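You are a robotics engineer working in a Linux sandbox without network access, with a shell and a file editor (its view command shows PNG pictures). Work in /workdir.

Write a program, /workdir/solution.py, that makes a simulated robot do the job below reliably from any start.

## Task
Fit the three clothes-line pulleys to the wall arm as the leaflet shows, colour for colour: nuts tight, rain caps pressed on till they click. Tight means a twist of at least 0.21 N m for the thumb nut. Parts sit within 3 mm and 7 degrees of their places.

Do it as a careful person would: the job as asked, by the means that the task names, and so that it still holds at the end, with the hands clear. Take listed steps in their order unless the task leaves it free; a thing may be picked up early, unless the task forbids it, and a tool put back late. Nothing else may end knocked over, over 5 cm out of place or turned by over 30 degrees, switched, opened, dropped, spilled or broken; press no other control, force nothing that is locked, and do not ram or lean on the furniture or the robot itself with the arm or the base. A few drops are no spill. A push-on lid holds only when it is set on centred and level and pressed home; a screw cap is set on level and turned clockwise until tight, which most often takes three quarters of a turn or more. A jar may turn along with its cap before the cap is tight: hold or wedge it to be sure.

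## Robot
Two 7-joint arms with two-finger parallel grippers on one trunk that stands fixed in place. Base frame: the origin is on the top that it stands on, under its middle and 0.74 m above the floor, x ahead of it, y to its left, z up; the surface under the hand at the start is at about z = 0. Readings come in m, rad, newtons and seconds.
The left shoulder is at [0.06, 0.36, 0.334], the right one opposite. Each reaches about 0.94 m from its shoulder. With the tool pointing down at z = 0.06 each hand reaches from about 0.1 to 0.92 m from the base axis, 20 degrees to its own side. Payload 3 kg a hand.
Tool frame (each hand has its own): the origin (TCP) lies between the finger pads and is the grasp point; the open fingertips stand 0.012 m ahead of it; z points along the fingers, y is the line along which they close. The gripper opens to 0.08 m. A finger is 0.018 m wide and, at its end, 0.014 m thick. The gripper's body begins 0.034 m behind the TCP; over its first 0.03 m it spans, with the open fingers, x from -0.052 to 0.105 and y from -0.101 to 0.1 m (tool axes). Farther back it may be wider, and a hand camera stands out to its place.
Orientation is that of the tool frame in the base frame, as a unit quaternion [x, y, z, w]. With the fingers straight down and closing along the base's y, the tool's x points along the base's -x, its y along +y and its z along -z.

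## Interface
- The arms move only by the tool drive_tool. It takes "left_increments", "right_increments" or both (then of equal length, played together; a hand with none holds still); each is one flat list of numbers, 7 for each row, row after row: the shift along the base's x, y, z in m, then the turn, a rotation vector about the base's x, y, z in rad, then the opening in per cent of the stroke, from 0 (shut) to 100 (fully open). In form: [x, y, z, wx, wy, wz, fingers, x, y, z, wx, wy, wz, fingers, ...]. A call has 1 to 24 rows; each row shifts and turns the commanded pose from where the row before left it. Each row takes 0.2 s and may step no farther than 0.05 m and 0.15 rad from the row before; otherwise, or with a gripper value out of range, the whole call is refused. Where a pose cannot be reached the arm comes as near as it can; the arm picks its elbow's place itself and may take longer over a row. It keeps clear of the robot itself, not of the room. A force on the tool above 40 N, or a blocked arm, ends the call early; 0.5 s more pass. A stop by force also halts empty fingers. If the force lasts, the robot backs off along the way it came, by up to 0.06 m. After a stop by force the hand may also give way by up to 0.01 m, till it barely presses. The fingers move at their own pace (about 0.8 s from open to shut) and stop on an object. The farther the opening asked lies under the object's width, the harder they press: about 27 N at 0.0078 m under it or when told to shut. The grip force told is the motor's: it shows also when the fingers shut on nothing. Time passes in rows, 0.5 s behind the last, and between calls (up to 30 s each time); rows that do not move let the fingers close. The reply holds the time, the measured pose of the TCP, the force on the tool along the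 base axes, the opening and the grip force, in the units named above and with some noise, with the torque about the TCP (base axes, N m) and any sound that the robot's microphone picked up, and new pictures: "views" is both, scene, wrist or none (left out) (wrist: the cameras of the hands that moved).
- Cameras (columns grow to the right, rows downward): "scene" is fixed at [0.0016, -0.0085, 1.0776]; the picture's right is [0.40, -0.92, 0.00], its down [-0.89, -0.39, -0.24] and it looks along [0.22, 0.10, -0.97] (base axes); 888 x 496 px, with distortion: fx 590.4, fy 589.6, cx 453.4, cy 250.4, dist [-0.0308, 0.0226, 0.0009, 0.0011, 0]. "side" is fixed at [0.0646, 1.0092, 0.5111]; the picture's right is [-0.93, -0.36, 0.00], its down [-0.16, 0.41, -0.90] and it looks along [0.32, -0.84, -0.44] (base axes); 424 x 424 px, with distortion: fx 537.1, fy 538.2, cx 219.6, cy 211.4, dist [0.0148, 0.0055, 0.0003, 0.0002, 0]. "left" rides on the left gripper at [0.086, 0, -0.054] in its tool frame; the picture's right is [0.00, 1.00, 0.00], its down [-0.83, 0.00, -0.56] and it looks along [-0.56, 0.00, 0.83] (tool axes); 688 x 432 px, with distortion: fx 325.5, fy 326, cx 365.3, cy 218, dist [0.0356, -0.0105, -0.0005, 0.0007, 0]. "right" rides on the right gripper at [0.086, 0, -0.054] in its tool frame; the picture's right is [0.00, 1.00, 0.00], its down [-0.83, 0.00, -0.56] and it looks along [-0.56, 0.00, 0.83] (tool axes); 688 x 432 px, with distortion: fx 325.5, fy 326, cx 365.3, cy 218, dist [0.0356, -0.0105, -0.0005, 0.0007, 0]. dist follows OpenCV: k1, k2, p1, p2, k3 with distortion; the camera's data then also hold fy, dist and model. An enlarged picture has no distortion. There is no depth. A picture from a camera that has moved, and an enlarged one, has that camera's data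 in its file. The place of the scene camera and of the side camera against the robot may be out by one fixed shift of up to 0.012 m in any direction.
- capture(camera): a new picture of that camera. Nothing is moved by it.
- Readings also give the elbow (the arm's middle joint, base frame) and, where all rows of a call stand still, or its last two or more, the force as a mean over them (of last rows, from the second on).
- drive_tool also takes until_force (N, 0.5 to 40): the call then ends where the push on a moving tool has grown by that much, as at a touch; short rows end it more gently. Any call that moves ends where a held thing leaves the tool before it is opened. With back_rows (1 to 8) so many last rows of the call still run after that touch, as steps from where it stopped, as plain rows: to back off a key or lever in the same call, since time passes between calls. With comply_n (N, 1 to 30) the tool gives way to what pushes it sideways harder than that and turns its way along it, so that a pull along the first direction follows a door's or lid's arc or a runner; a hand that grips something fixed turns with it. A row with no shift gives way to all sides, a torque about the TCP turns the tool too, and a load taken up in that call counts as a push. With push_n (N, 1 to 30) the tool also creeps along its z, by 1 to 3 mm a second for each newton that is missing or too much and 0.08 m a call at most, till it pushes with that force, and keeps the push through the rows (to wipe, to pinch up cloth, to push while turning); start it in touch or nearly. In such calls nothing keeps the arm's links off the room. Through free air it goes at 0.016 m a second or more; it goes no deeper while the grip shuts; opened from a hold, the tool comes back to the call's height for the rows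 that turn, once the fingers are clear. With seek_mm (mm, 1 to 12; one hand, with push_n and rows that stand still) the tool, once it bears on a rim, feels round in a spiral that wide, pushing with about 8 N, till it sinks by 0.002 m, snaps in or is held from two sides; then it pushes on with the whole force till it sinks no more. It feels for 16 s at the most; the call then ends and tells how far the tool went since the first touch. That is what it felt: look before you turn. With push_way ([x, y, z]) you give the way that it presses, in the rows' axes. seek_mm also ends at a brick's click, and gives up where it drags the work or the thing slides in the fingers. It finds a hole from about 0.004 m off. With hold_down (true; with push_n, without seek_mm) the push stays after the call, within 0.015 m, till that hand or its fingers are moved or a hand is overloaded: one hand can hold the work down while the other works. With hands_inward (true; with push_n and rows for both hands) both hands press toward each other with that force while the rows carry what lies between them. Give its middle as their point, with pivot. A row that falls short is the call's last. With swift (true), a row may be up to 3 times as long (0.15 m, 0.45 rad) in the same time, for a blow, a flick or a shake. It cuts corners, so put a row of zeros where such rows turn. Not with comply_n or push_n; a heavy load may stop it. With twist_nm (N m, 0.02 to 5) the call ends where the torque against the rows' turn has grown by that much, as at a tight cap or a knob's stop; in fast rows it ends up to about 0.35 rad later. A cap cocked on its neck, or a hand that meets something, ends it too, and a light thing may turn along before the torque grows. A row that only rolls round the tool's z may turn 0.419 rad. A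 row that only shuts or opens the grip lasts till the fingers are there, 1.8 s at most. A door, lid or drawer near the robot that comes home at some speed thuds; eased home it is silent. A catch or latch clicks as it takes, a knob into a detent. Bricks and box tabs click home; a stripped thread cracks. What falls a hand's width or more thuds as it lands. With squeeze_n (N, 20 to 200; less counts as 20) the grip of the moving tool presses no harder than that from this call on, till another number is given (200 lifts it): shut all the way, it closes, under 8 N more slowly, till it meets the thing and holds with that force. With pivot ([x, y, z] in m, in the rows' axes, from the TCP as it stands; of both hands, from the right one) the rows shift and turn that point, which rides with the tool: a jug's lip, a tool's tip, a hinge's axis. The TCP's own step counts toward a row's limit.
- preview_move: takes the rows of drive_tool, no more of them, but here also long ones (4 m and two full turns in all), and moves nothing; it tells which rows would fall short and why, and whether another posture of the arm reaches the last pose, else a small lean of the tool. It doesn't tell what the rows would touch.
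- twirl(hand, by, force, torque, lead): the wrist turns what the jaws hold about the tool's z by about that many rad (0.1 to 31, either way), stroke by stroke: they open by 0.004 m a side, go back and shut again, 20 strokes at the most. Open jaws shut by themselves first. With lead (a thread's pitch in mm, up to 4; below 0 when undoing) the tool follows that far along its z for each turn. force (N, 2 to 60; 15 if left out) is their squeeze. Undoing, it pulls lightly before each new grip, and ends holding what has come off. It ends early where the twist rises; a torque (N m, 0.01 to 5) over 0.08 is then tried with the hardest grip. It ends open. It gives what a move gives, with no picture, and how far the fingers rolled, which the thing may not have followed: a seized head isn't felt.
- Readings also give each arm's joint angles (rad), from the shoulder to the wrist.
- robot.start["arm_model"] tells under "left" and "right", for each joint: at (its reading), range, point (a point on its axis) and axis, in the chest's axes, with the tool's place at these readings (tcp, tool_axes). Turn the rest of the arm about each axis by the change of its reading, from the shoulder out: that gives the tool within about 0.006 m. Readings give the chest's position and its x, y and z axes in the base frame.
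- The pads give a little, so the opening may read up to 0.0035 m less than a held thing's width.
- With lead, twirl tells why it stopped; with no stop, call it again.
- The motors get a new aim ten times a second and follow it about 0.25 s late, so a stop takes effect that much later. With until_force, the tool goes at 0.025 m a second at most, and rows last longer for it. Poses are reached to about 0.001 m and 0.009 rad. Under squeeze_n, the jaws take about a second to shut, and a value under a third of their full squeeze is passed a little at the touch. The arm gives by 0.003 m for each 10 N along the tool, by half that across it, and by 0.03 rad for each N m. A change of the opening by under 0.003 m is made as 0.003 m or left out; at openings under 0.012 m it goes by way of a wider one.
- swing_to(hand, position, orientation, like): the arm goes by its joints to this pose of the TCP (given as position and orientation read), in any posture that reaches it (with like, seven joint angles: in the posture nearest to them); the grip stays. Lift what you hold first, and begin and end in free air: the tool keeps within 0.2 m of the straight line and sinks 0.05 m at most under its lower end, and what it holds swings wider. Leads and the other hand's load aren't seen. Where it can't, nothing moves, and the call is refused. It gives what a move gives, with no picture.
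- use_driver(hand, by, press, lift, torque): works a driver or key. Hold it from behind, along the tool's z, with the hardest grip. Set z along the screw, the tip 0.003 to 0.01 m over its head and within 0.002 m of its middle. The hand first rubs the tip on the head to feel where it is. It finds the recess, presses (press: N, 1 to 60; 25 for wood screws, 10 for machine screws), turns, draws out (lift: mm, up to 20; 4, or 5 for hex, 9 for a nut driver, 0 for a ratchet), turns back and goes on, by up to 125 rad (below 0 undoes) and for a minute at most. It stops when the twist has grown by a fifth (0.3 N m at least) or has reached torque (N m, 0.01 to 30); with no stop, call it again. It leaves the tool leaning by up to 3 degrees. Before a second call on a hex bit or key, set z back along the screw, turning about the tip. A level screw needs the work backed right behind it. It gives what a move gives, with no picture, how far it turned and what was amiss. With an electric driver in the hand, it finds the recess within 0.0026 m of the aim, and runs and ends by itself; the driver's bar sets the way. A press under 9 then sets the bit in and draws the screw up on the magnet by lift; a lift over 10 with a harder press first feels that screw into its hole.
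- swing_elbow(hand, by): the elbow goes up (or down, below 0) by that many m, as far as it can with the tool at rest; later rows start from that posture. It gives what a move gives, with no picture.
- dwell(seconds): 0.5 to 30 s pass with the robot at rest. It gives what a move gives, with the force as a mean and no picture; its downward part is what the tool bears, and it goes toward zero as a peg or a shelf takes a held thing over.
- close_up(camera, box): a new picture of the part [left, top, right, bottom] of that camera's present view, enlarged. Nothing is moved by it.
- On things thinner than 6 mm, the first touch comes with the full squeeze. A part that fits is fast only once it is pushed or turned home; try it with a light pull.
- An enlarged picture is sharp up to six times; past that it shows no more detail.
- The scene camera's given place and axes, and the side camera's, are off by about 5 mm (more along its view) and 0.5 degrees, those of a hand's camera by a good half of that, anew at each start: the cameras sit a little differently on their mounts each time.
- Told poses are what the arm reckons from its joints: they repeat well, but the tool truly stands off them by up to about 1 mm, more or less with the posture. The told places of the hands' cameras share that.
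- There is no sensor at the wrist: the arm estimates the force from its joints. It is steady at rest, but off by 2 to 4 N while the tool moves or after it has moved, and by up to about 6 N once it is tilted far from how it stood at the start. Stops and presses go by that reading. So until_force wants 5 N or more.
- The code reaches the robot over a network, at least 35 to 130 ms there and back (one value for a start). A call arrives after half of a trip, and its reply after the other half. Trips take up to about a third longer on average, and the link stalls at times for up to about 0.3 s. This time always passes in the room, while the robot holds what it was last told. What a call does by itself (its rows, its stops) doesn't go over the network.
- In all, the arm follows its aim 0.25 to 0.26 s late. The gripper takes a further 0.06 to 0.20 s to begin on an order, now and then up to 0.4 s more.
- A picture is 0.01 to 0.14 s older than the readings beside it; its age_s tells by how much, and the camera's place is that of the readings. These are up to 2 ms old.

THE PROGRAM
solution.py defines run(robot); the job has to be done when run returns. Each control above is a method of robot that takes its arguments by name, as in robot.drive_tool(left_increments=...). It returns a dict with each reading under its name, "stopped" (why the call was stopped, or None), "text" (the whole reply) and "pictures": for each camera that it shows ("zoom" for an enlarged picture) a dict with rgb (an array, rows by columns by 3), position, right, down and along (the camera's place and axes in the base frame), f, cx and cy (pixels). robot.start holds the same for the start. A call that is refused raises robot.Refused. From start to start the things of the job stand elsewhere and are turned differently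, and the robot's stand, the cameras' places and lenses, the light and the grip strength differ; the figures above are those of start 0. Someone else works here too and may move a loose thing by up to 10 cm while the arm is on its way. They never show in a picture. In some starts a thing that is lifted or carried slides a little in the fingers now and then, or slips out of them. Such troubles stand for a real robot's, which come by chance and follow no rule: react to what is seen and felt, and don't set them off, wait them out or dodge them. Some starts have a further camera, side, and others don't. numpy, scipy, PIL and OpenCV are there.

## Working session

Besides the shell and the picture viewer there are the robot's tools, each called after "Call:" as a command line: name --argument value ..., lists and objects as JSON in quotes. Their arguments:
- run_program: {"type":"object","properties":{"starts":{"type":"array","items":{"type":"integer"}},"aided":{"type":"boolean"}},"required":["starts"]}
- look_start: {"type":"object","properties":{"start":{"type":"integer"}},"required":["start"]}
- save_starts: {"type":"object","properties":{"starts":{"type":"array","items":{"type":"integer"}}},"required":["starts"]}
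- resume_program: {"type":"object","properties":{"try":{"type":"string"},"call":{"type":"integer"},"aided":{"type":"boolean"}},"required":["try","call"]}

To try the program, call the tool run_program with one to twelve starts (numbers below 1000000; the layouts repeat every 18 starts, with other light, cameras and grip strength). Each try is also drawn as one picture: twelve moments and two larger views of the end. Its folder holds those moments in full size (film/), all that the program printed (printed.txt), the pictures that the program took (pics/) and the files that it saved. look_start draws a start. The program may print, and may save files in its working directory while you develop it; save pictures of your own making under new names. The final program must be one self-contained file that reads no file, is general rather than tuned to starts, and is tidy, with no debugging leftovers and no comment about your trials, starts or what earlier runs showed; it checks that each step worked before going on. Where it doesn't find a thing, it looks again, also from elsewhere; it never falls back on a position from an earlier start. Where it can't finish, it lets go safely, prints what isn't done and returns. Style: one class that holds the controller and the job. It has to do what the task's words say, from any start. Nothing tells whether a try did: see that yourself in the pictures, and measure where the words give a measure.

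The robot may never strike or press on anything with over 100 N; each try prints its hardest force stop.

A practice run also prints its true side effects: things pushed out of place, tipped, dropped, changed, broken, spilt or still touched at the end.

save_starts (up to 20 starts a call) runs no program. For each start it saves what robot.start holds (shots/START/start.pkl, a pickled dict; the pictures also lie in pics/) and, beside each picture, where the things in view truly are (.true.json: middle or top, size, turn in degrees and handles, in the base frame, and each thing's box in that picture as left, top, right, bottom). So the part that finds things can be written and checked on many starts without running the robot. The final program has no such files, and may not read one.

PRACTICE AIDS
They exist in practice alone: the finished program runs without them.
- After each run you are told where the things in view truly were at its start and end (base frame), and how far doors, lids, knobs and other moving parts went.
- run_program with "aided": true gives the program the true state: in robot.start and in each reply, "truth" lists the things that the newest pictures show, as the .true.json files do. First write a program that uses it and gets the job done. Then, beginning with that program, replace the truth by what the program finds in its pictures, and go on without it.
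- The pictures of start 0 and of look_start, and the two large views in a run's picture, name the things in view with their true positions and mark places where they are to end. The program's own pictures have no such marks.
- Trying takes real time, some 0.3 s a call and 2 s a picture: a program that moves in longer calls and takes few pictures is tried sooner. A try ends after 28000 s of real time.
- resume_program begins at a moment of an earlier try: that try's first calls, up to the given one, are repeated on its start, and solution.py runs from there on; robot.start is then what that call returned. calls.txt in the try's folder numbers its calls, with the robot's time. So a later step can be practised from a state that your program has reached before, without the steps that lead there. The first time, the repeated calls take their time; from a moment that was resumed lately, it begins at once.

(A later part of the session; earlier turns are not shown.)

View /workdir/dev/m.png

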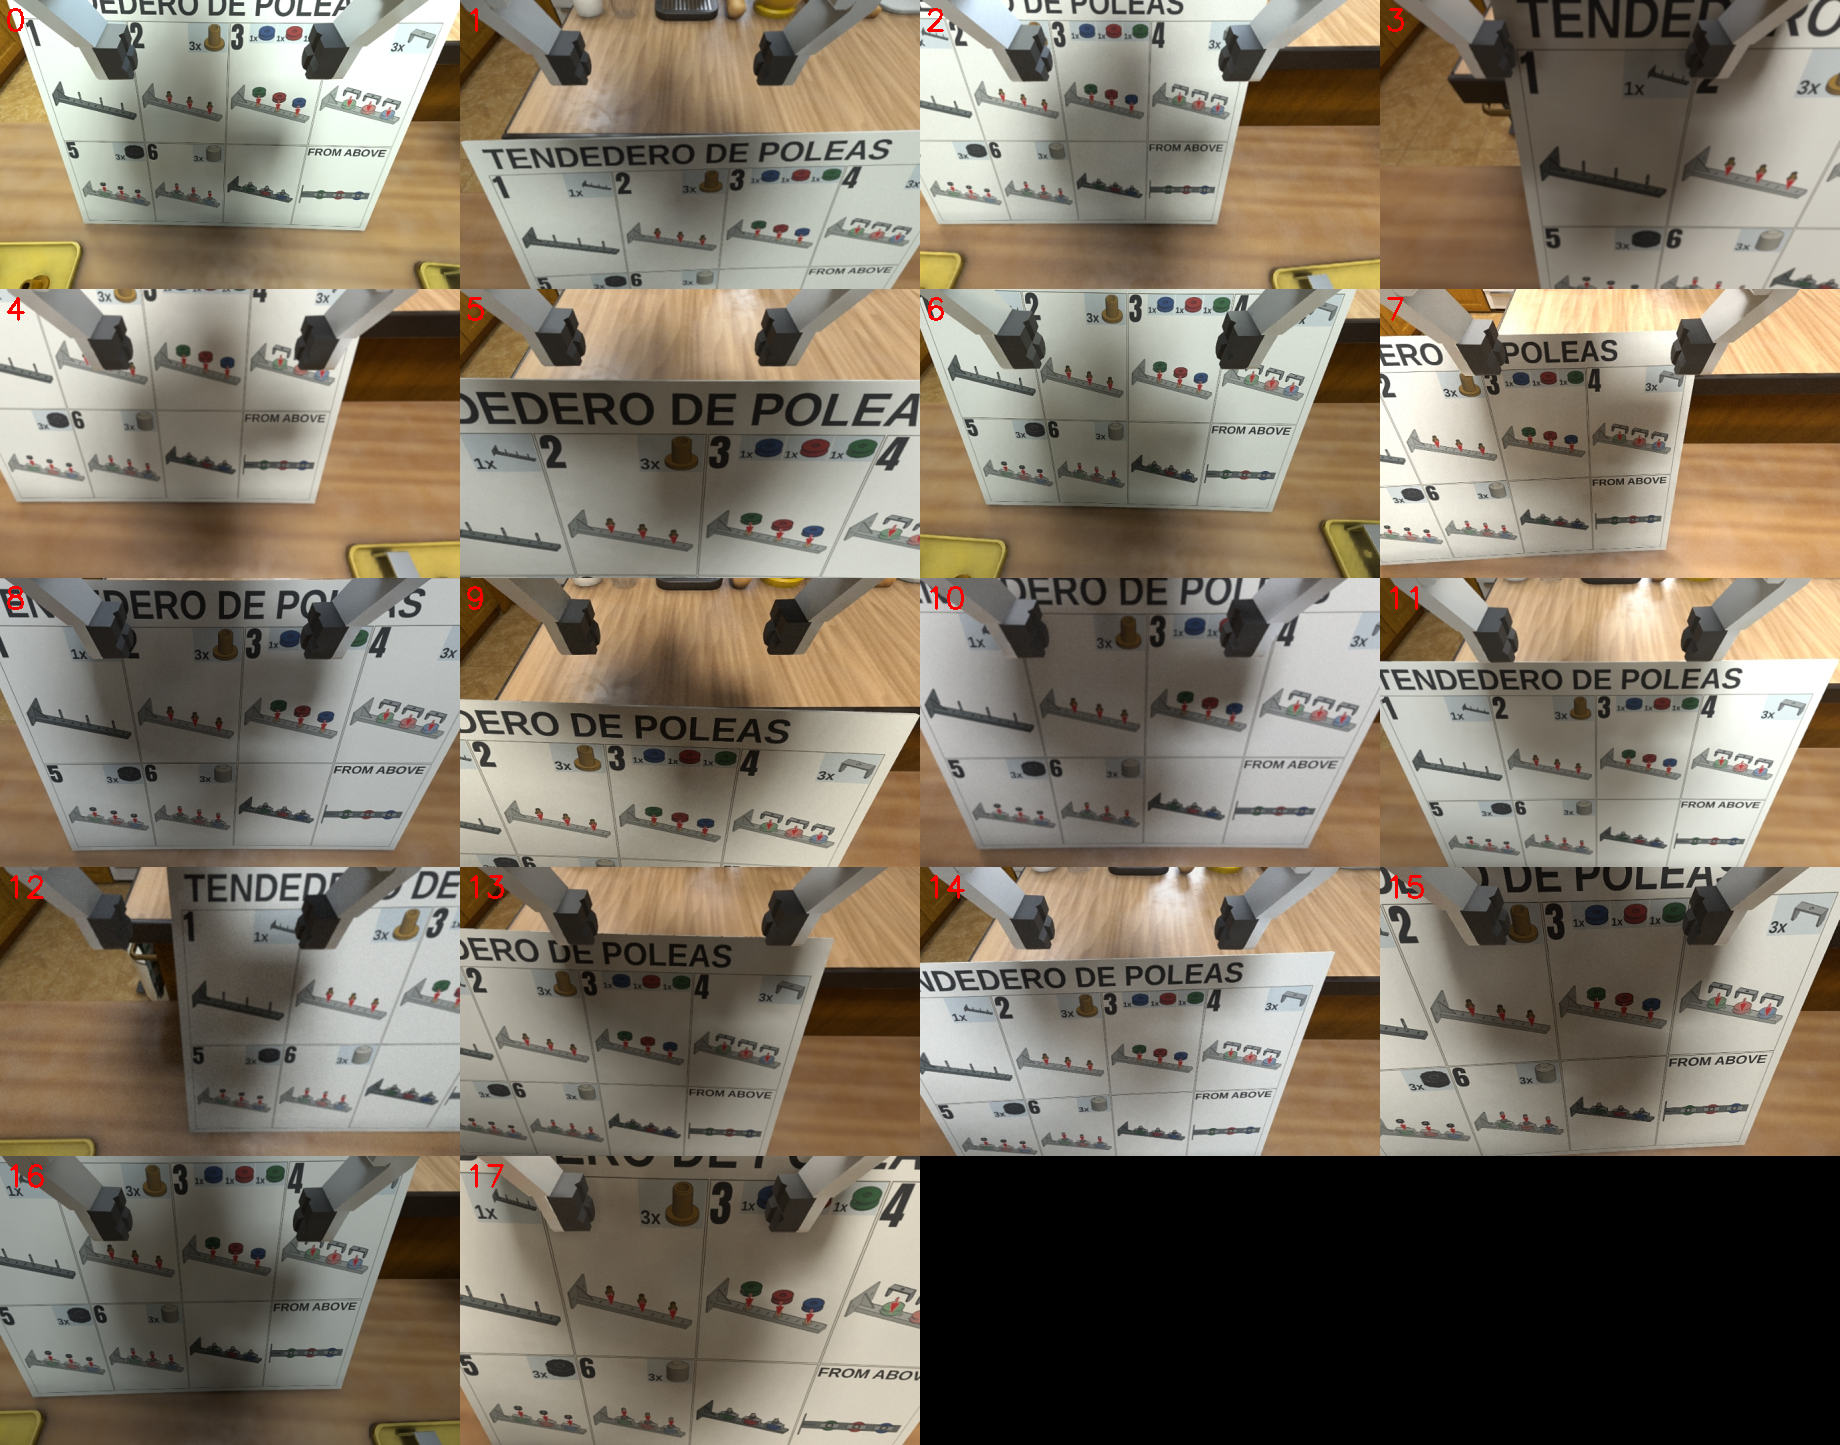

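Call:
run_program --starts '[0]' --aided true

```text
start 0: the program ran to its end; ended at 15 s after 18 calls; force stops 0; side effects: none; picture: runs/002_start0/film.png
truly, at the start (base frame, m): wall arm middle [0.345, 0.185, 0.034], turned -87.0 degrees; axle bush middle [0.253, 0.428, 0.016], turned -90.0 degrees; green pulley middle [0.437, 0.515, 0.013], turned -90.0 degrees; line guard middle [0.219, -0.098, 0.02], turned -4.0 degrees; axle bush middle [0.345, 0.428, 0.016], turned -90.0 degrees; red pulley middle [0.253, 0.515, 0.013], turned -90.0 degrees; line guard middle [0.318, -0.105, 0.02], turned -4.0 degrees; axle bush middle [0.437, 0.428, 0.016], turned -90.0 degrees; blue pulley middle [0.345, 0.515, 0.013], turned -90.0 degrees; line guard middle [0.417, -0.113, 0.02], turned -4.0 degrees; thumb nut middle [0.222, -0.159, 0.011], turned -94.0 degrees; rain cap middle [0.218, -0.212, 0.013], turned -94.0 degrees; thumb nut middle [0.314, -0.165, 0.011], turned -94.0 degrees; rain cap middle [0.31, -0.219, 0.013], turned -94.0 degrees; thumb nut middle [0.405, -0.172, 0.011], turned -94.0 degrees; rain cap middle [0.401, -0.226, 0.013], turned -94.0 degrees
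truly, at the end (base frame, m): wall arm middle [0.345, 0.185, 0.034], turned -87.0 degrees; axle bush middle [0.253, 0.428, 0.016], turned -90.0 degrees; green pulley middle [0.437, 0.515, 0.013], turned -90.0 degrees; line guard middle [0.219, -0.098, 0.02], turned -4.0 degrees; axle bush middle [0.345, 0.428, 0.016], turned -90.0 degrees; red pulley middle [0.253, 0.515, 0.013], turned -90.0 degrees; line guard middle [0.318, -0.105, 0.02], turned -4.0 degrees; axle bush middle [0.437, 0.428, 0.016], turned -90.0 degrees; blue pulley middle [0.345, 0.515, 0.013], turned -90.0 degrees; line guard middle [0.417, -0.113, 0.02], turned -4.0 degrees; thumb nut middle [0.222, -0.159, 0.011], turned -94.0 degrees; rain cap middle [0.218, -0.212, 0.013], turned -94.0 degrees; thumb nut middle [0.314, -0.165, 0.011], turned -94.0 degrees; rain cap middle [0.31, -0.219, 0.013], turned -94.0 degrees; thumb nut middle [0.405, -0.172, 0.011], turned -94.0 degrees; rain cap middle [0.401, -0.226, 0.013], turned -94.0 degrees
3]
right_finger_gap: 0.08
right_gripper_force: 0.1
right_joint angles: [0.267, -0.377, 0.251, 2.688, 0.122, 0.822, 0.419]
right_elbow: [0.014, -0.3509, 0.657]
right joints allow a turn about the tool's z of: [2.269, -4.887]
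chest position: [-0.0, 0.0001, 0.3343]
chest axes: [[1.0, -0.0001, 0.0], [0.0001, 1.0, 0.0], [0.0, 0.0, 1.0]]
time: 13.5
left_position: [0.3452, 0.4698, 0.0805]
left_orientation: [0.002, 1.0, 0.0, -0.002]
left_contact_force: [0.2, 0.3, -0.4]
left_wrist_torque: [-0.1, 0.03, 0.03]
left_finger_gap: 0.08
left_gripper_force: 0.1
left_joint angles: [0.513, -0.049, -0.953, 3.0, -0.239, 0.178, -0.208]
left_elbow: [0.1212, 0.4029, 0.6521]
right_position: [0.3094, -0.1701, 0.0803]
right_orientation: [0.001, 1.0, 0.0, 0.001]
right_contact_force: [-0.4, -0.3, -0.4]
right_wrist_torque: [0.1, -0.05, 0.11]
right_finger_gap: 0.08
right_gripper_force: 0.1
right_joint angles: [0.274, -0.016, 0.386, 2.983, 0.028, 0.173, 0.634]
right_elbow: [0.1201, -0.311, 0.6509]
right joints allow a turn about the tool's z of: [1.396, -4.189]
chest position: [-0.0, 0.0001, 0.3343]
chest axes: [[1.0, 0.0, 0.0], [0.0, 1.0, 0.0], [0.0, 0.0, 1.0]]
{'position': array([ 0.2229, -0.1699,  0.1342]), 'right': array([1.2e-03, 1.0e+00, 4.0e-04]), 'down': array([ 0.8259, -0.0012,  0.5637]), 'along': array([ 5.637e-01, -3.000e-04, -8.259e-01]), 'f': 745.6, 'cx': 344.9, 'cy': 223.3, 'age_s': 0.047, 'rgb': (433, 688, 3)}
time: 15.1
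left_position: [0.3452, 0.4698, 0.0805]
left_orientation: [0.002, 1.0, 0.0, -0.002]
left_contact_force: [0.1, 0.2, -0.4]
left_wrist_torque: [-0.1, 0.01, 0.03]
left_finger_gap: 0.08
left_gripper_force: 0.1
left_joint angles: [0.513, -0.049, -0.953, 3.0, -0.239, 0.178, -0.208]
left_elbow: [0.1212, 0.4029, 0.6521]
right_position: [0.3104, -0.1695, 0.0799]
right_orientation: [0.0, 1.0, -0.001, -0.003]
right_contact_force: [1.1, -0.2, -0.5]
right_wrist_torque: [0.03, -0.05, 0.0]
right_finger_gap: 0.0
right_gripper_force: 19.9
right_joint angles: [0.276, -0.012, 0.384, 2.976, 0.035, 0.183, 0.625]
right_elbow: [0.1209, -0.3108, 0.6509]
right joints allow a turn about the tool's z of: [1.396, -4.189]
chest position: [-0.0, 0.0001, 0.3343]
chest axes: [[1.0, 0.0, 0.0], [0.0, 1.0, 0.0], [0.0, 0.0, 1.0]]
{'position': array([ 0.2241, -0.1694,  0.1344]), 'right': array([ 6.0e-04,  1.0e+00, -1.7e-03]), 'down': array([8.297e-01, 4.000e-04, 5.581e-01]), 'along': array([ 0.5581, -0.0017, -0.8297]), 'f': 744.9, 'cx': 344.9, 'cy': -50.0, 'age_s': 0.034, 'rgb': (433, 688, 3)}
```

```bash
cd /workdir; ls runs/002_start0 runs/002_start0/pics; cat runs/002_start0/calls.txt | cut -c1-150; head -c 1500 runs/002_start0/printed.txt; cat > dev/m.py <<'EOF'
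import sys, cv2, numpy as np
# usage: m.py cols scale rot files...
cols=int(sys.argv[1]); sc=float(sys.argv[2]); rot=int(sys.argv[3]); fs=sys.argv[4:]
ims=[]
for f in fs:
    im=cv2.imread(f)
    if rot: im=np.ascontiguousarray(im[::-1,::-1])
    im=cv2.resize(im,None,fx=sc,fy=sc,interpolation=cv2.INTER_AREA if sc<1 else cv2.INTER_CUBIC)
    cv2.putText(im,f.split('/')[-1][:-4],(5,15),0,0.5,(0,0,255),1)
    ims.append(im)
H=max(i.shape[0] for i in ims);W=max(i.shape[1] for i in ims)
rows=(len(ims)+cols-1)//cols
m=np.zeros((rows*H,cols*W,3),np.uint8)
for k,i in enumerate(ims):
    m[k//cols*H:k//cols*H+i.shape[0],k%cols*W:k%cols*W+i.shape[1]]=i
cv2.imwrite('/workdir/dev/m.png',m)
EOF
python3 dev/m.py 2 1 1 $(ls runs/002_start0/pics/*zoom*.png | head -4)
```

```text
runs/002_start0:
calls.txt
film
film.png
pics
printed.txt
solution.py

runs/002_start0/pics:
000_left.json
000_left.png
000_right.json
000_right.png
000_scene.json
000_scene.png
000_side.json
000_side.png
001_left.json
001_left.png
002_zoom.json
002_zoom.png
003_zoom.json
003_zoom.png
004_zoom.json
004_zoom.png
005_zoom.json
005_zoom.png
006_left.json
006_left.png
007_left.json
007_left.png
008_zoom.json
008_zoom.png
009_zoom.json
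009_zoom.png
012_left.json
012_left.png
013_left.json
013_left.png
014_zoom.json
014_zoom.png
015_right.json
015_right.png
017_right.json
017_right.png
018_zoom.json
018_zoom.png
019_right.json
019_right.png
020_zoom.json
020_zoom.png
1 1.0 s drive_tool
2 1.1 s close_up
3 1.2 s close_up
4 1.3 s close_up
5 1.4 s close_up
6 3.2 s drive_tool
7 4.6 s drive_tool
8 4.7 s close_up
9 4.8 s close_up
10 6.0 s drive_tool
11 8.8 s drive_tool
12 10.2 s drive_tool
13 10.3 s close_up
14 11.9 s drive_tool
15 13.5 s drive_tool
16 13.6 s close_up
17 15.1 s drive_tool
18 15.2 s close_up
dict_keys(['stopped', 'text', 'time', 'left_position', 'left_orientation', 'left_contact_force', 'left_wrist_torque', 'left_finger_gap', 'left_gripper_force', 'left_joint angles', 'left_elbow', 'right_position', 'right_orientation', 'right_contact_force', 'right_wrist_torque', 'right_finger_gap', 'right_gripper_force', 'right_joint angles', 'right_elbow', 'chest position', 'chest axes', 'truth', 'pictures', 'arm_model']) [{'name': 'wall arm', 'centre': [0.345, 0.185, 0.034], 'size': [0.36, 0.12, 0.068], 'yaw': -87.0, 'tilt': 0, 'foot_top_z': [0.0, 0.068]}, {'name': 'axle bush', 'centre': [0.253, 0.428, 0.016], 'size': [0.026, 0.026, 0.024], 'yaw': -90.0, 'tilt': 0, 'foot_top_z': [0.004, 0.028]}, {'name': 'green pulley', 'centre': [0.437, 0.515, 0.013], 'size': [0.058, 0.058, 0.018], 'yaw': -90.0, 'tilt': 0, 'foot_top_z': [0.004, 0.022]}, {'name': 'line guard', 'centre': [0.219, -0.098, 0.02], 'size': [0.07, 0.024, 0.032], 'yaw': -4.0, 'tilt': 0, 'foot_top_z': [0.004, 0.036]}, {'name': 'axle bush', 'centre': [0.345, 0.428, 0.016], 'size': [0.026, 0.026, 0.024], 'yaw': -90.0, 'tilt': 0, 'foot_top_z': [0.004, 0.028]}, {'name': 'red pulley', 'centre': [0.253, 0.515, 0.013], 'size': [0.058, 0.058, 0.018], 'yaw':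 -90.0, 'tilt': 0, 'foot_top_z': [0.004, 0.022]}, {'name': 'line guard', 'centre': [0.318, -0.105, 0.02], 'size': [0.07, 0.024, 0.032], 'yaw': -4.0, 'tilt': 0, 'foot_top_z': [0.004, 0.036]}, {'name': 'axle bush', 'centre': [0.437, 0.428, 0.016], 'size': [0.026, 0.026, 0.024
```

View /workdir/dev/m.png

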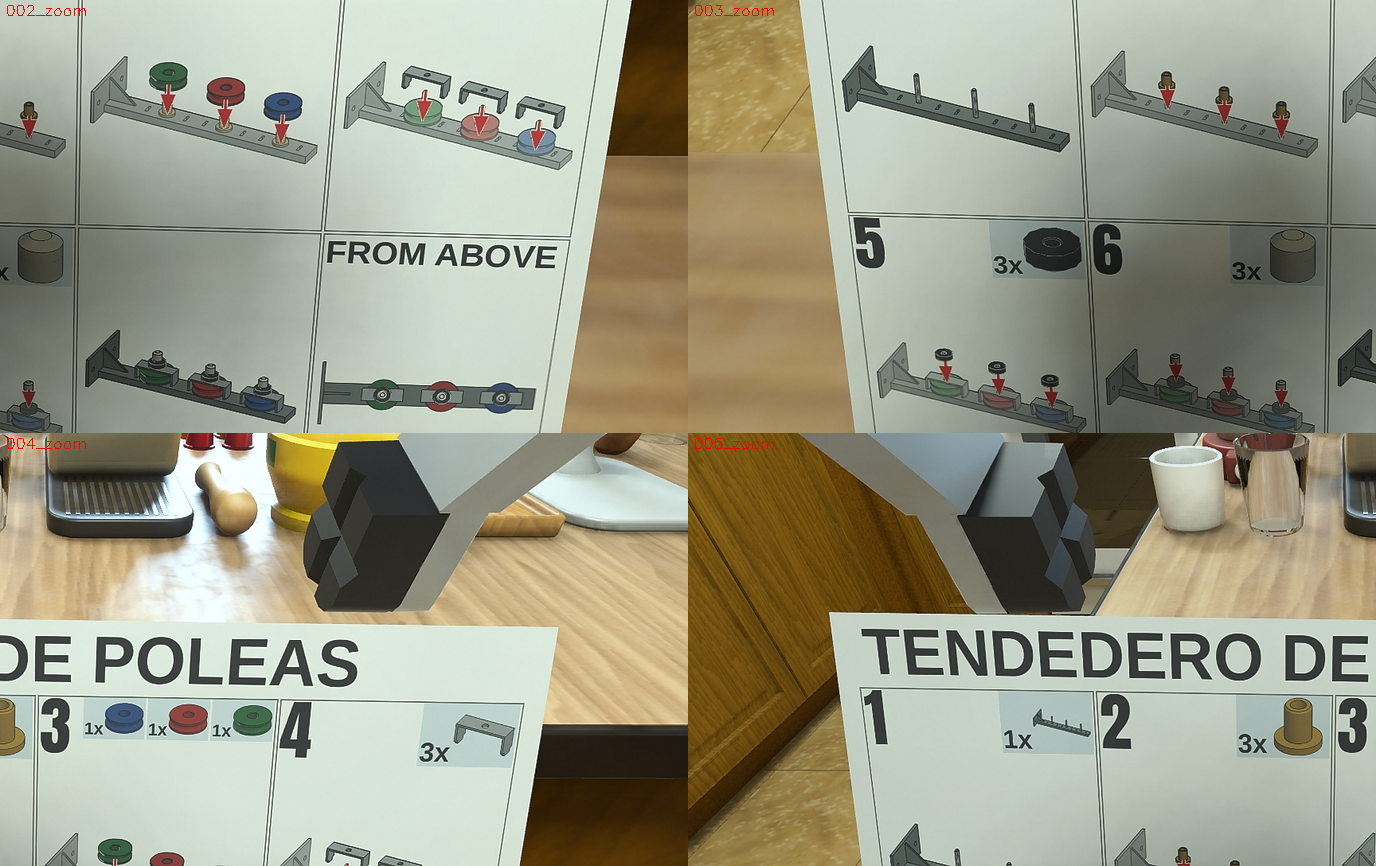

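```bash
cd /workdir; P=runs/002_start0/pics; python3 dev/m.py 3 0.9 1 $P/006_left.png $P/007_left.png $P/008_zoom.png $P/012_left.png $P/013_left.png $P/014_zoom.png $P/017_right.png $P/018_zoom.png $P/020_zoom.png
```

```text
(no output)
```

View /workdir/dev/m.png

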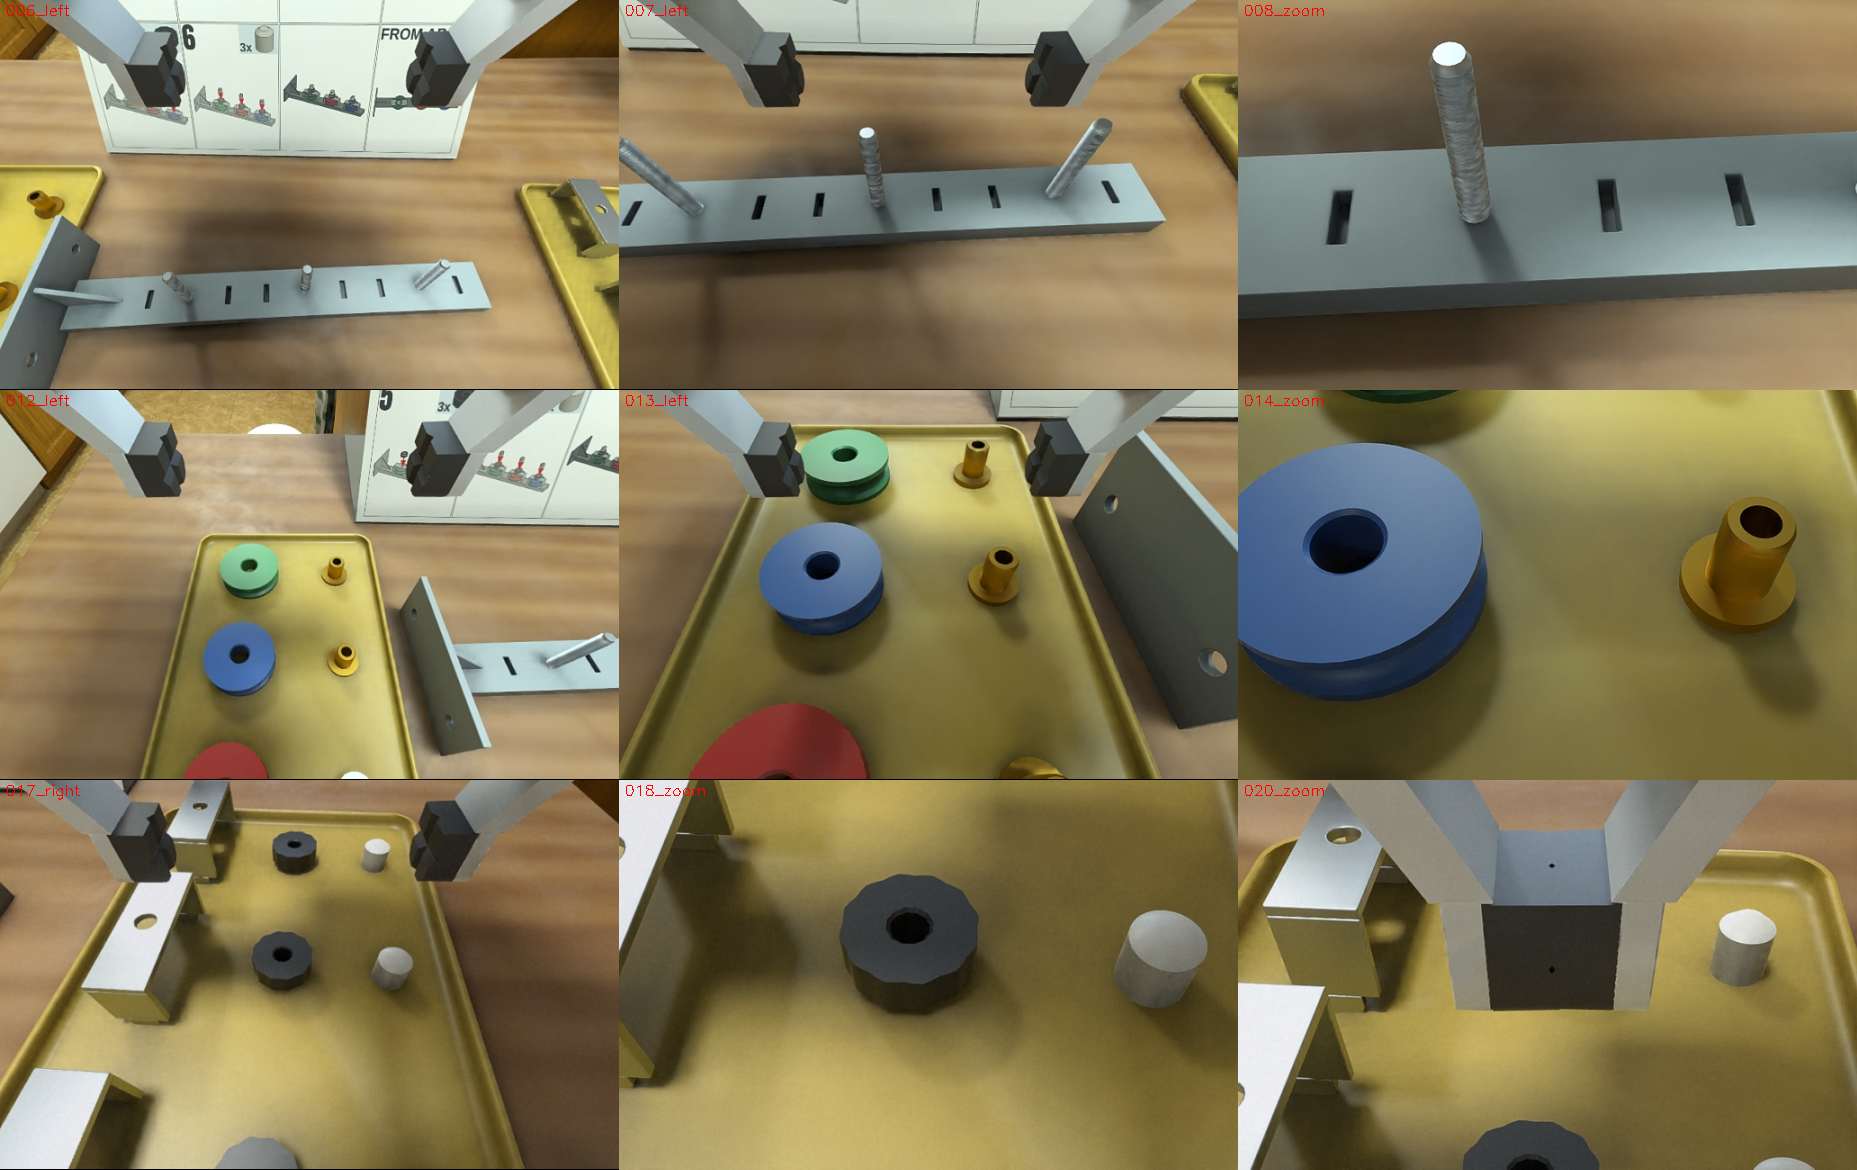

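```bash
cd /workdir; cat > dev/lay.py <<'EOF'
import json,pickle,glob,numpy as np
def things(s):
    T={}
    for f in glob.glob(f'/workdir/shots/{s}/pics/*.true.json'):
        for t in json.load(open(f))['things']:
            T[(t['name'],tuple(t['centre']))]=t
    return list(T.values())
if __name__=='__main__':
  for s in range(18):
    T=things(s)
    arm=[t for t in T if t['name']=='wall arm'][0]
    a=np.radians(arm['yaw']);u=np.array([np.cos(a),np.sin(a)]);v=np.array([-u[1],u[0]]);c=np.array(arm['centre'][:2])
    b=[np.array(t['centre'][:2]) for t in T if 'bush' in t['name']]
    p=[np.array(t['centre'][:2]) for t in T if 'pulley' in t['name']]
    r=[np.array(t['centre'][:2]) for t in T if 'guard' in t['name'] or 'nut' in t['name'] or 'cap' in t['name']]
    print(s,len(T),'bush rel plate',[(round(float((x-c)@u+.18),3),round(float((x-c)@v),3)) for x in b],'minL bush %.3f pul %.3f'%(min(np.linalg.norm(x-[.06,.36]) for x in b),min(np.linalg.norm(x-[.06,.36]) for x in p)),'minR %.3f'%min(np.linalg.norm(x-[.06,-.36]) for x in r), 'stud1 L %.3f R %.3f'%(np.linalg.norm(c-u*.06-[.06,.36]),np.linalg.norm(c-u*.06-[.06,-.36])))
EOF
python3 dev/lay.py
cat > solution.py <<'EOF'
import numpy as np, pickle
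from scipy.spatial.transform import Rotation as R
def run(robot):
    st=dict(robot.start)
    def rows(hand,p,Rm,g):
        p0=np.array(st[hand+'_position']);R0=R.from_quat(st[hand+'_orientation'])
        d=np.array(p)-p0;w=(Rm*R0.inv()).as_rotvec()
        n=int(max(np.linalg.norm(d)/0.03,np.linalg.norm(w)/0.13,1))+1
        return [list(d/n)+list(w/n)+[g]]*n
    def go(hand,p,Rm,g=100,**kw):
        rw=rows(hand,p,Rm,g)+[[0]*6+[g]]
        for i in range(0,len(rw),24):
            r=robot.drive_tool(**{hand+'_increments':[float(x) for row in rw[i:i+24] for x in row]},**kw)
        st.update(r);print(p,'->',r[hand+'_position'],r[hand+'_orientation'],r[hand+'_joint angles'],r[hand+'_elbow'],r['stopped'],r['time']);print('   ',[l for l in r['text'].split('\n') if not l.startswith(('left_','right_','chest','time'))]);return r
    def D(y): return R.from_euler('z',y,degrees=True)*R.from_quat([0,1,0,0])
    go('left',[0.40,0.2,0.33],D(0))
    go('left',[0.36,0.43,0.16],D(0))
    go('left',[0.33,0.43,0.14],D(-90))
    r=robot.preview_move(left_increments=[float(x) for row in rows('left',[0.22,0.43,0.04],D(-90),100) for x in row]);print(r['text'],r.keys())
    go('left',[0.25,0.43,0.12],D(-90),views='both')
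    go('left',[0.253,0.428,0.045],D(-90),views='both')
    go('left',[0.253,0.428,0.12],D(-90))
    go('left',[0.2,0.43,0.12],D(-90),views='both')
    go('left',[0.2,0.33,0.14],D(-90),views='both')
    go('left',[0.2,0.33,0.2],D(-90),views='both')
    go('left',[0.33,0.23,0.14],D(0),views='both')
EOF
```

```text
0 16 bush rel plate [(-0.067, -0.079), (-0.063, 0.013), (-0.058, 0.105)] minL bush 0.205 pul 0.248 minR 0.216 stud1 L 0.304 R 0.667
1 16 bush rel plate [(-0.08, -0.112), (-0.081, -0.02), (-0.082, 0.072)] minL bush 0.183 pul 0.229 minR 0.225 stud1 L 0.311 R 0.645
2 16 bush rel plate [(-0.084, -0.086), (-0.078, 0.006), (-0.071, 0.097)] minL bush 0.203 pul 0.251 minR 0.234 stud1 L 0.311 R 0.651
3 16 bush rel plate [(-0.078, -0.082), (-0.078, 0.01), (-0.078, 0.102)] minL bush 0.205 pul 0.248 minR 0.227 stud1 L 0.304 R 0.651
4 16 bush rel plate [(-0.09, -0.106), (-0.09, -0.014), (-0.092, 0.078)] minL bush 0.174 pul 0.178 minR 0.180 stud1 L 0.370 R 0.556
5 16 bush rel plate [(-0.06, -0.079), (-0.062, 0.013), (-0.063, 0.105)] minL bush 0.162 pul 0.214 minR 0.204 stud1 L 0.252 R 0.650
6 16 bush rel plate [(-0.079, -0.104), (-0.072, -0.012), (-0.065, 0.08)] minL bush 0.184 pul 0.237 minR 0.243 stud1 L 0.304 R 0.651
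7 16 bush rel plate [(-0.076, -0.088), (-0.077, 0.004), (-0.078, 0.096)] minL bush 0.152 pul 0.204 minR 0.199 stud1 L 0.260 R 0.631
8 16 bush rel plate [(-0.098, -0.096), (-0.091, -0.005), (-0.085, 0.087)] minL bush 0.180 pul 0.213 minR 0.218 stud1 L 0.340 R 0.595
9 16 bush rel plate [(-0.063, -0.09), (-0.071, 0.002), (-0.079, 0.094)] minL bush 0.192 pul 0.226 minR 0.230 stud1 L 0.304 R 0.651
10 16 bush rel plate [(-0.069, -0.091), (-0.069, 0.001), (-0.069, 0.093)] minL bush 0.143 pul 0.152 minR 0.143 stud1 L 0.318 R 0.552
11 16 bush rel plate [(-0.067, -0.074), (-0.067, 0.018), (-0.066, 0.11)] minL bush 0.161 pul 0.209 minR 0.168 stud1 L 0.260 R 0.631
12 16 bush rel plate [(-0.059, -0.094), (-0.061, -0.002), (-0.063, 0.09)] minL bush 0.205 pul 0.248 minR 0.241 stud1 L 0.306 R 0.670
13 16 bush rel plate [(-0.064, -0.1), (-0.077, -0.009), (-0.09, 0.081)] minL bush 0.133 pul 0.145 minR 0.173 stud1 L 0.301 R 0.574
14 16 bush rel plate [(-0.075, -0.094), (-0.078, -0.002), (-0.081, 0.09)] minL bush 0.132 pul 0.164 minR 0.161 stud1 L 0.288 R 0.585
15 16 bush rel plate [(-0.081, -0.103), (-0.074, -0.011), (-0.067, 0.08)] minL bush 0.186 pul 0.238 minR 0.238 stud1 L 0.304 R 0.651
16 16 bush rel plate [(-0.07, -0.082), (-0.073, 0.01), (-0.075, 0.102)] minL bush 0.202 pul 0.241 minR 0.249 stud1 L 0.304 R 0.651
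17 16 bush rel plate [(-0.051, -0.205), (-0.069, -0.114), (-0.088, -0.024)] minL bush 0.136 pul 0.190 minR 0.199 stud1 L 0.327 R 0.653
```

Call:
run_program --starts '[3]' --aided true

```text
start 3: the program ran to its end; ended at 14 s after 11 calls; force stops 0; side effects: none; picture: runs/003_start3/film.png
truly, at the start (base frame, m): wall arm middle [0.335, 0.17, 0.034], turned -90.0 degrees; axle bush middle [0.253, 0.428, 0.016], turned -90.0 degrees; green pulley middle [0.437, 0.515, 0.013], turned -90.0 degrees; line guard middle [0.236, -0.119, 0.02], turned 2.0 degrees; axle bush middle [0.345, 0.428, 0.016], turned -90.0 degrees; red pulley middle [0.253, 0.515, 0.013], turned -90.0 degrees; line guard middle [0.336, -0.115, 0.02], turned 2.0 degrees; axle bush middle [0.437, 0.428, 0.016], turned -90.0 degrees; blue pulley middle [0.345, 0.515, 0.013], turned -90.0 degrees; line guard middle [0.435, -0.111, 0.02], turned 2.0 degrees; thumb nut middle [0.246, -0.179, 0.011], turned -88.0 degrees; rain cap middle [0.248, -0.233, 0.013], turned -88.0 degrees; thumb nut middle [0.338, -0.175, 0.011], turned -88.0 degrees; rain cap middle [0.34, -0.229, 0.013], turned -88.0 degrees; thumb nut middle [0.43, -0.171, 0.011], turned -88.0 degrees; rain cap middle [0.432, -0.225, 0.013], turned -88.0 degrees
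truly, at the end (base frame, m): wall arm middle [0.335, 0.17, 0.034], turned -90.0 degrees; axle bush middle [0.253, 0.428, 0.016], turned -90.0 degrees; green pulley middle [0.437, 0.515, 0.013], turned -90.0 degrees; line guard middle [0.236, -0.119, 0.02], turned 2.0 degrees; axle bush middle [0.345, 0.428, 0.016], turned -90.0 degrees; red pulley middle [0.253, 0.515, 0.013], turned -90.0 degrees; line guard middle [0.336, -0.115, 0.02], turned 2.0 degrees; axle bush middle [0.437, 0.428, 0.016], turned -90.0 degrees; blue pulley middle [0.345, 0.515, 0.013], turned -90.0 degrees; line guard middle [0.435, -0.111, 0.02], turned 2.0 degrees; thumb nut middle [0.246, -0.179, 0.011], turned -88.0 degrees; rain cap middle [0.248, -0.233, 0.013], turned -88.0 degrees; thumb nut middle [0.338, -0.175, 0.011], turned -88.0 degrees; rain cap middle [0.34, -0.229, 0.013], turned -88.0 degrees; thumb nut middle [0.43, -0.171, 0.011], turned -88.0 degrees; rain cap middle [0.432, -0.225, 0.013], turned -88.0 degrees
.716, -1.18] [-0.0441, 0.509, 0.6059] None 9.4
    ["left hand out of reach, approached as far as the arm can: row 1 (row 1: the arm would meet the robot's body; short by 0.026 m and 0.0 rad)", "left joints allow a turn about the tool's z of: [0.0, -3.142]"]
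[0.253, 0.428, 0.045] -> [0.3288, 0.4301, 0.1391] [0.706, 0.708, 0.0, 0.001] [0.539, -0.663, -1.11, 3.032, -0.991, 0.716, -1.18] [-0.0439, 0.5079, 0.606] None 10.2
    ["left hand out of reach, approached as far as the arm can: row 1 (row 1: the arm would meet the robot's body; short by 0.024 m and 0.0 rad)", "left joints allow a turn about the tool's z of: [0.0, -3.142]"]
[0.253, 0.428, 0.12] -> [0.3288, 0.4301, 0.1391] [0.706, 0.708, 0.0, 0.001] [0.539, -0.663, -1.11, 3.032, -0.991, 0.716, -1.18] [-0.0439, 0.5079, 0.606] None 11.0
    ["left hand out of reach, approached as far as the arm can: row 1 (row 1: the arm would meet the robot's body; short by 0.026 m and 0.0 rad)", "left joints allow a turn about the tool's z of: [0.0, -3.142]"]
[0.2, 0.43, 0.12] -> [0.3288, 0.4301, 0.1391] [0.706, 0.708, 0.0, 0.001] [0.539, -0.663, -1.11, 3.032, -0.991, 0.716, -1.18] [-0.0439, 0.5079, 0.606] None 11.8
    ["left hand out of reach, approached as far as the arm can: row 1 (row 1: the arm would meet the robot's body; short by 0.026 m and 0.0 rad)", "left joints allow a turn about the tool's z of: [0.0, -3.142]"]
[0.2, 0.33, 0.14] -> [0.3288, 0.4301, 0.1391] [0.706, 0.708, 0.0, 0.001] [0.539, -0.663, -1.11, 3.032, -0.991, 0.716, -1.18] [-0.0439, 0.5079, 0.606] None 12.5
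    ["left hand out of reach, approached as far as the arm can: row 1 (row 1: the arm would meet the robot's body; short by 0.027 m and 0.0 rad)", "left joints allow a turn about the tool's z of: [0.0, -3.142]"]
[0.2, 0.33, 0.2] -> [0.3288, 0.4301, 0.1391] [0.706, 0.708, 0.0, 0.001] [0.539, -0.663, -1.11, 3.032, -0.991, 0.716, -1.18] [-0.0439, 0.5079, 0.606] None 13.3
    ["left hand out of reach, approached as far as the arm can: row 1 (row 1: the arm would meet the robot's body; short by 0.029 m and 0.0 rad)", "left joints allow a turn about the tool's z of: [0.0, -3.142]"]
[0.33, 0.23, 0.14] -> [0.3288, 0.4301, 0.1391] [0.706, 0.708, 0.0, 0.001] [0.539, -0.663, -1.11, 3.032, -0.991, 0.716, -1.18] [-0.0439, 0.5079, 0.606] None 14.1
    ["left hand out of reach, approached as far as the arm can: row 1 (row 1: the arm would meet the robot's body; short by 0.015 m and 0.122 rad)", "left joints allow a turn about the tool's z of: [0.0, -3.142]"]
```

```bash
cd /workdir; cat runs/003_start3/printed.txt | cut -c1-420 | head -24
```

```text
[0.4, 0.2, 0.33] -> [0.3999, 0.2001, 0.3297] [0.0, 1.0, 0.0, 0.0] [0.241, -0.541, 0.185, 2.601, 0.108, 1.077, 0.349] [-0.0341, 0.3669, 0.6469] None 2.6
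    ["left joints allow a turn about the tool's z of: [5.061, -2.269]"]
[0.36, 0.43, 0.16] -> [0.3598, 0.4305, 0.1603] [0.0, 1.0, -0.001, 0.0] [-0.087, -0.398, -0.185, 3.005, -0.14, 0.532, -0.138] [0.0109, 0.3709, 0.657] None 5.3
    ["left joints allow a turn about the tool's z of: [4.189, -2.967]"]
[0.33, 0.43, 0.14] -> [0.33, 0.4298, 0.1394] [0.706, 0.708, 0.0, 0.001] [0.527, -0.644, -1.087, 3.032, -0.967, 0.698, -1.194] [-0.0411, 0.503, 0.6102] None 8.7
    ["left joints allow a turn about the tool's z of: [0.175, -3.142]"]
left hand would fall short: row 1, 2, 3, 4, 5 (row 1: the arm would meet the robot's body; short by 0.028 m and 0.0 rad; no clear posture reaches the last pose from here; it does with the tool turned by [-0.192, 0.192, 0.0] rad about the base axes) dict_keys(['stopped', 'text', 'left hand would fall short', 'truth', 'pictures'])
[0.25, 0.43, 0.12] -> [0.3289, 0.4302, 0.1391] [0.706, 0.708, -0.001, 0.002] [0.539, -0.663, -1.11, 3.032, -0.991, 0.716, -1.18] [-0.0441, 0.509, 0.6059] None 9.4
    ["left hand out of reach, approached as far as the arm can: row 1 (row 1: the arm would meet the robot's body; short by 0.026 m and 0.0 rad)", "left joints allow a turn about the tool's z of: [0.0, -3.142]"]
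[0.253, 0.428, 0.045] -> [0.3288, 0.4301, 0.1391] [0.706, 0.708, 0.0, 0.001] [0.539, -0.663, -1.11, 3.032, -0.991, 0.716, -1.18] [-0.0439, 0.5079, 0.606] None 10.2
    ["left hand out of reach, approached as far as the arm can: row 1 (row 1: the arm would meet the robot's body; short by 0.024 m and 0.0 rad)", "left joints allow a turn about the tool's z of: [0.0, -3.142]"]
[0.253, 0.428, 0.12] -> [0.3288, 0.4301, 0.1391] [0.706, 0.708, 0.0, 0.001] [0.539, -0.663, -1.11, 3.032, -0.991, 0.716, -1.18] [-0.0439, 0.5079, 0.606] None 11.0
    ["left hand out of reach, approached as far as the arm can: row 1 (row 1: the arm would meet the robot's body; short by 0.026 m and 0.0 rad)", "left joints allow a turn about the tool's z of: [0.0, -3.142]"]
[0.2, 0.43, 0.12] -> [0.3288, 0.4301, 0.1391] [0.706, 0.708, 0.0, 0.001] [0.539, -0.663, -1.11, 3.032, -0.991, 0.716, -1.18] [-0.0439, 0.5079, 0.606] None 11.8
    ["left hand out of reach, approached as far as the arm can: row 1 (row 1: the arm would meet the robot's body; short by 0.026 m and 0.0 rad)", "left joints allow a turn about the tool's z of: [0.0, -3.142]"]
[0.2, 0.33, 0.14] -> [0.3288, 0.4301, 0.1391] [0.706, 0.708, 0.0, 0.001] [0.539, -0.663, -1.11, 3.032, -0.991, 0.716, -1.18] [-0.0439, 0.5079, 0.606] None 12.5
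    ["left hand out of reach, approached as far as the arm can: row 1 (row 1: the arm would meet the robot's body; short by 0.027 m and 0.0 rad)", "left joints allow a turn about the tool's z of: [0.0, -3.142]"]
[0.2, 0.33, 0.2] -> [0.3288, 0.4301, 0.1391] [0.706, 0.708, 0.0, 0.001] [0.539, -0.663, -1.11, 3.032, -0.991, 0.716, -1.18] [-0.0439, 0.5079, 0.606] None 13.3
    ["left hand out of reach, approached as far as the arm can: row 1 (row 1: the arm would meet the robot's body; short by 0.029 m and 0.0 rad)", "left joints allow a turn about the tool's z of: [0.0, -3.142]"]
[0.33, 0.23, 0.14] -> [0.3288, 0.4301, 0.1391] [0.706, 0.708, 0.0, 0.001] [0.539, -0.663, -1.11, 3.032, -0.991, 0.716, -1.18] [-0.0439, 0.5079, 0.606] None 14.1
    ["left hand out of reach, approached as far as the arm can: row 1 (row 1: the arm would meet the robot's body; short by 0.015 m and 0.122 rad)", "left joints allow a turn about the tool's z of: [0.0, -3.142]"]
```

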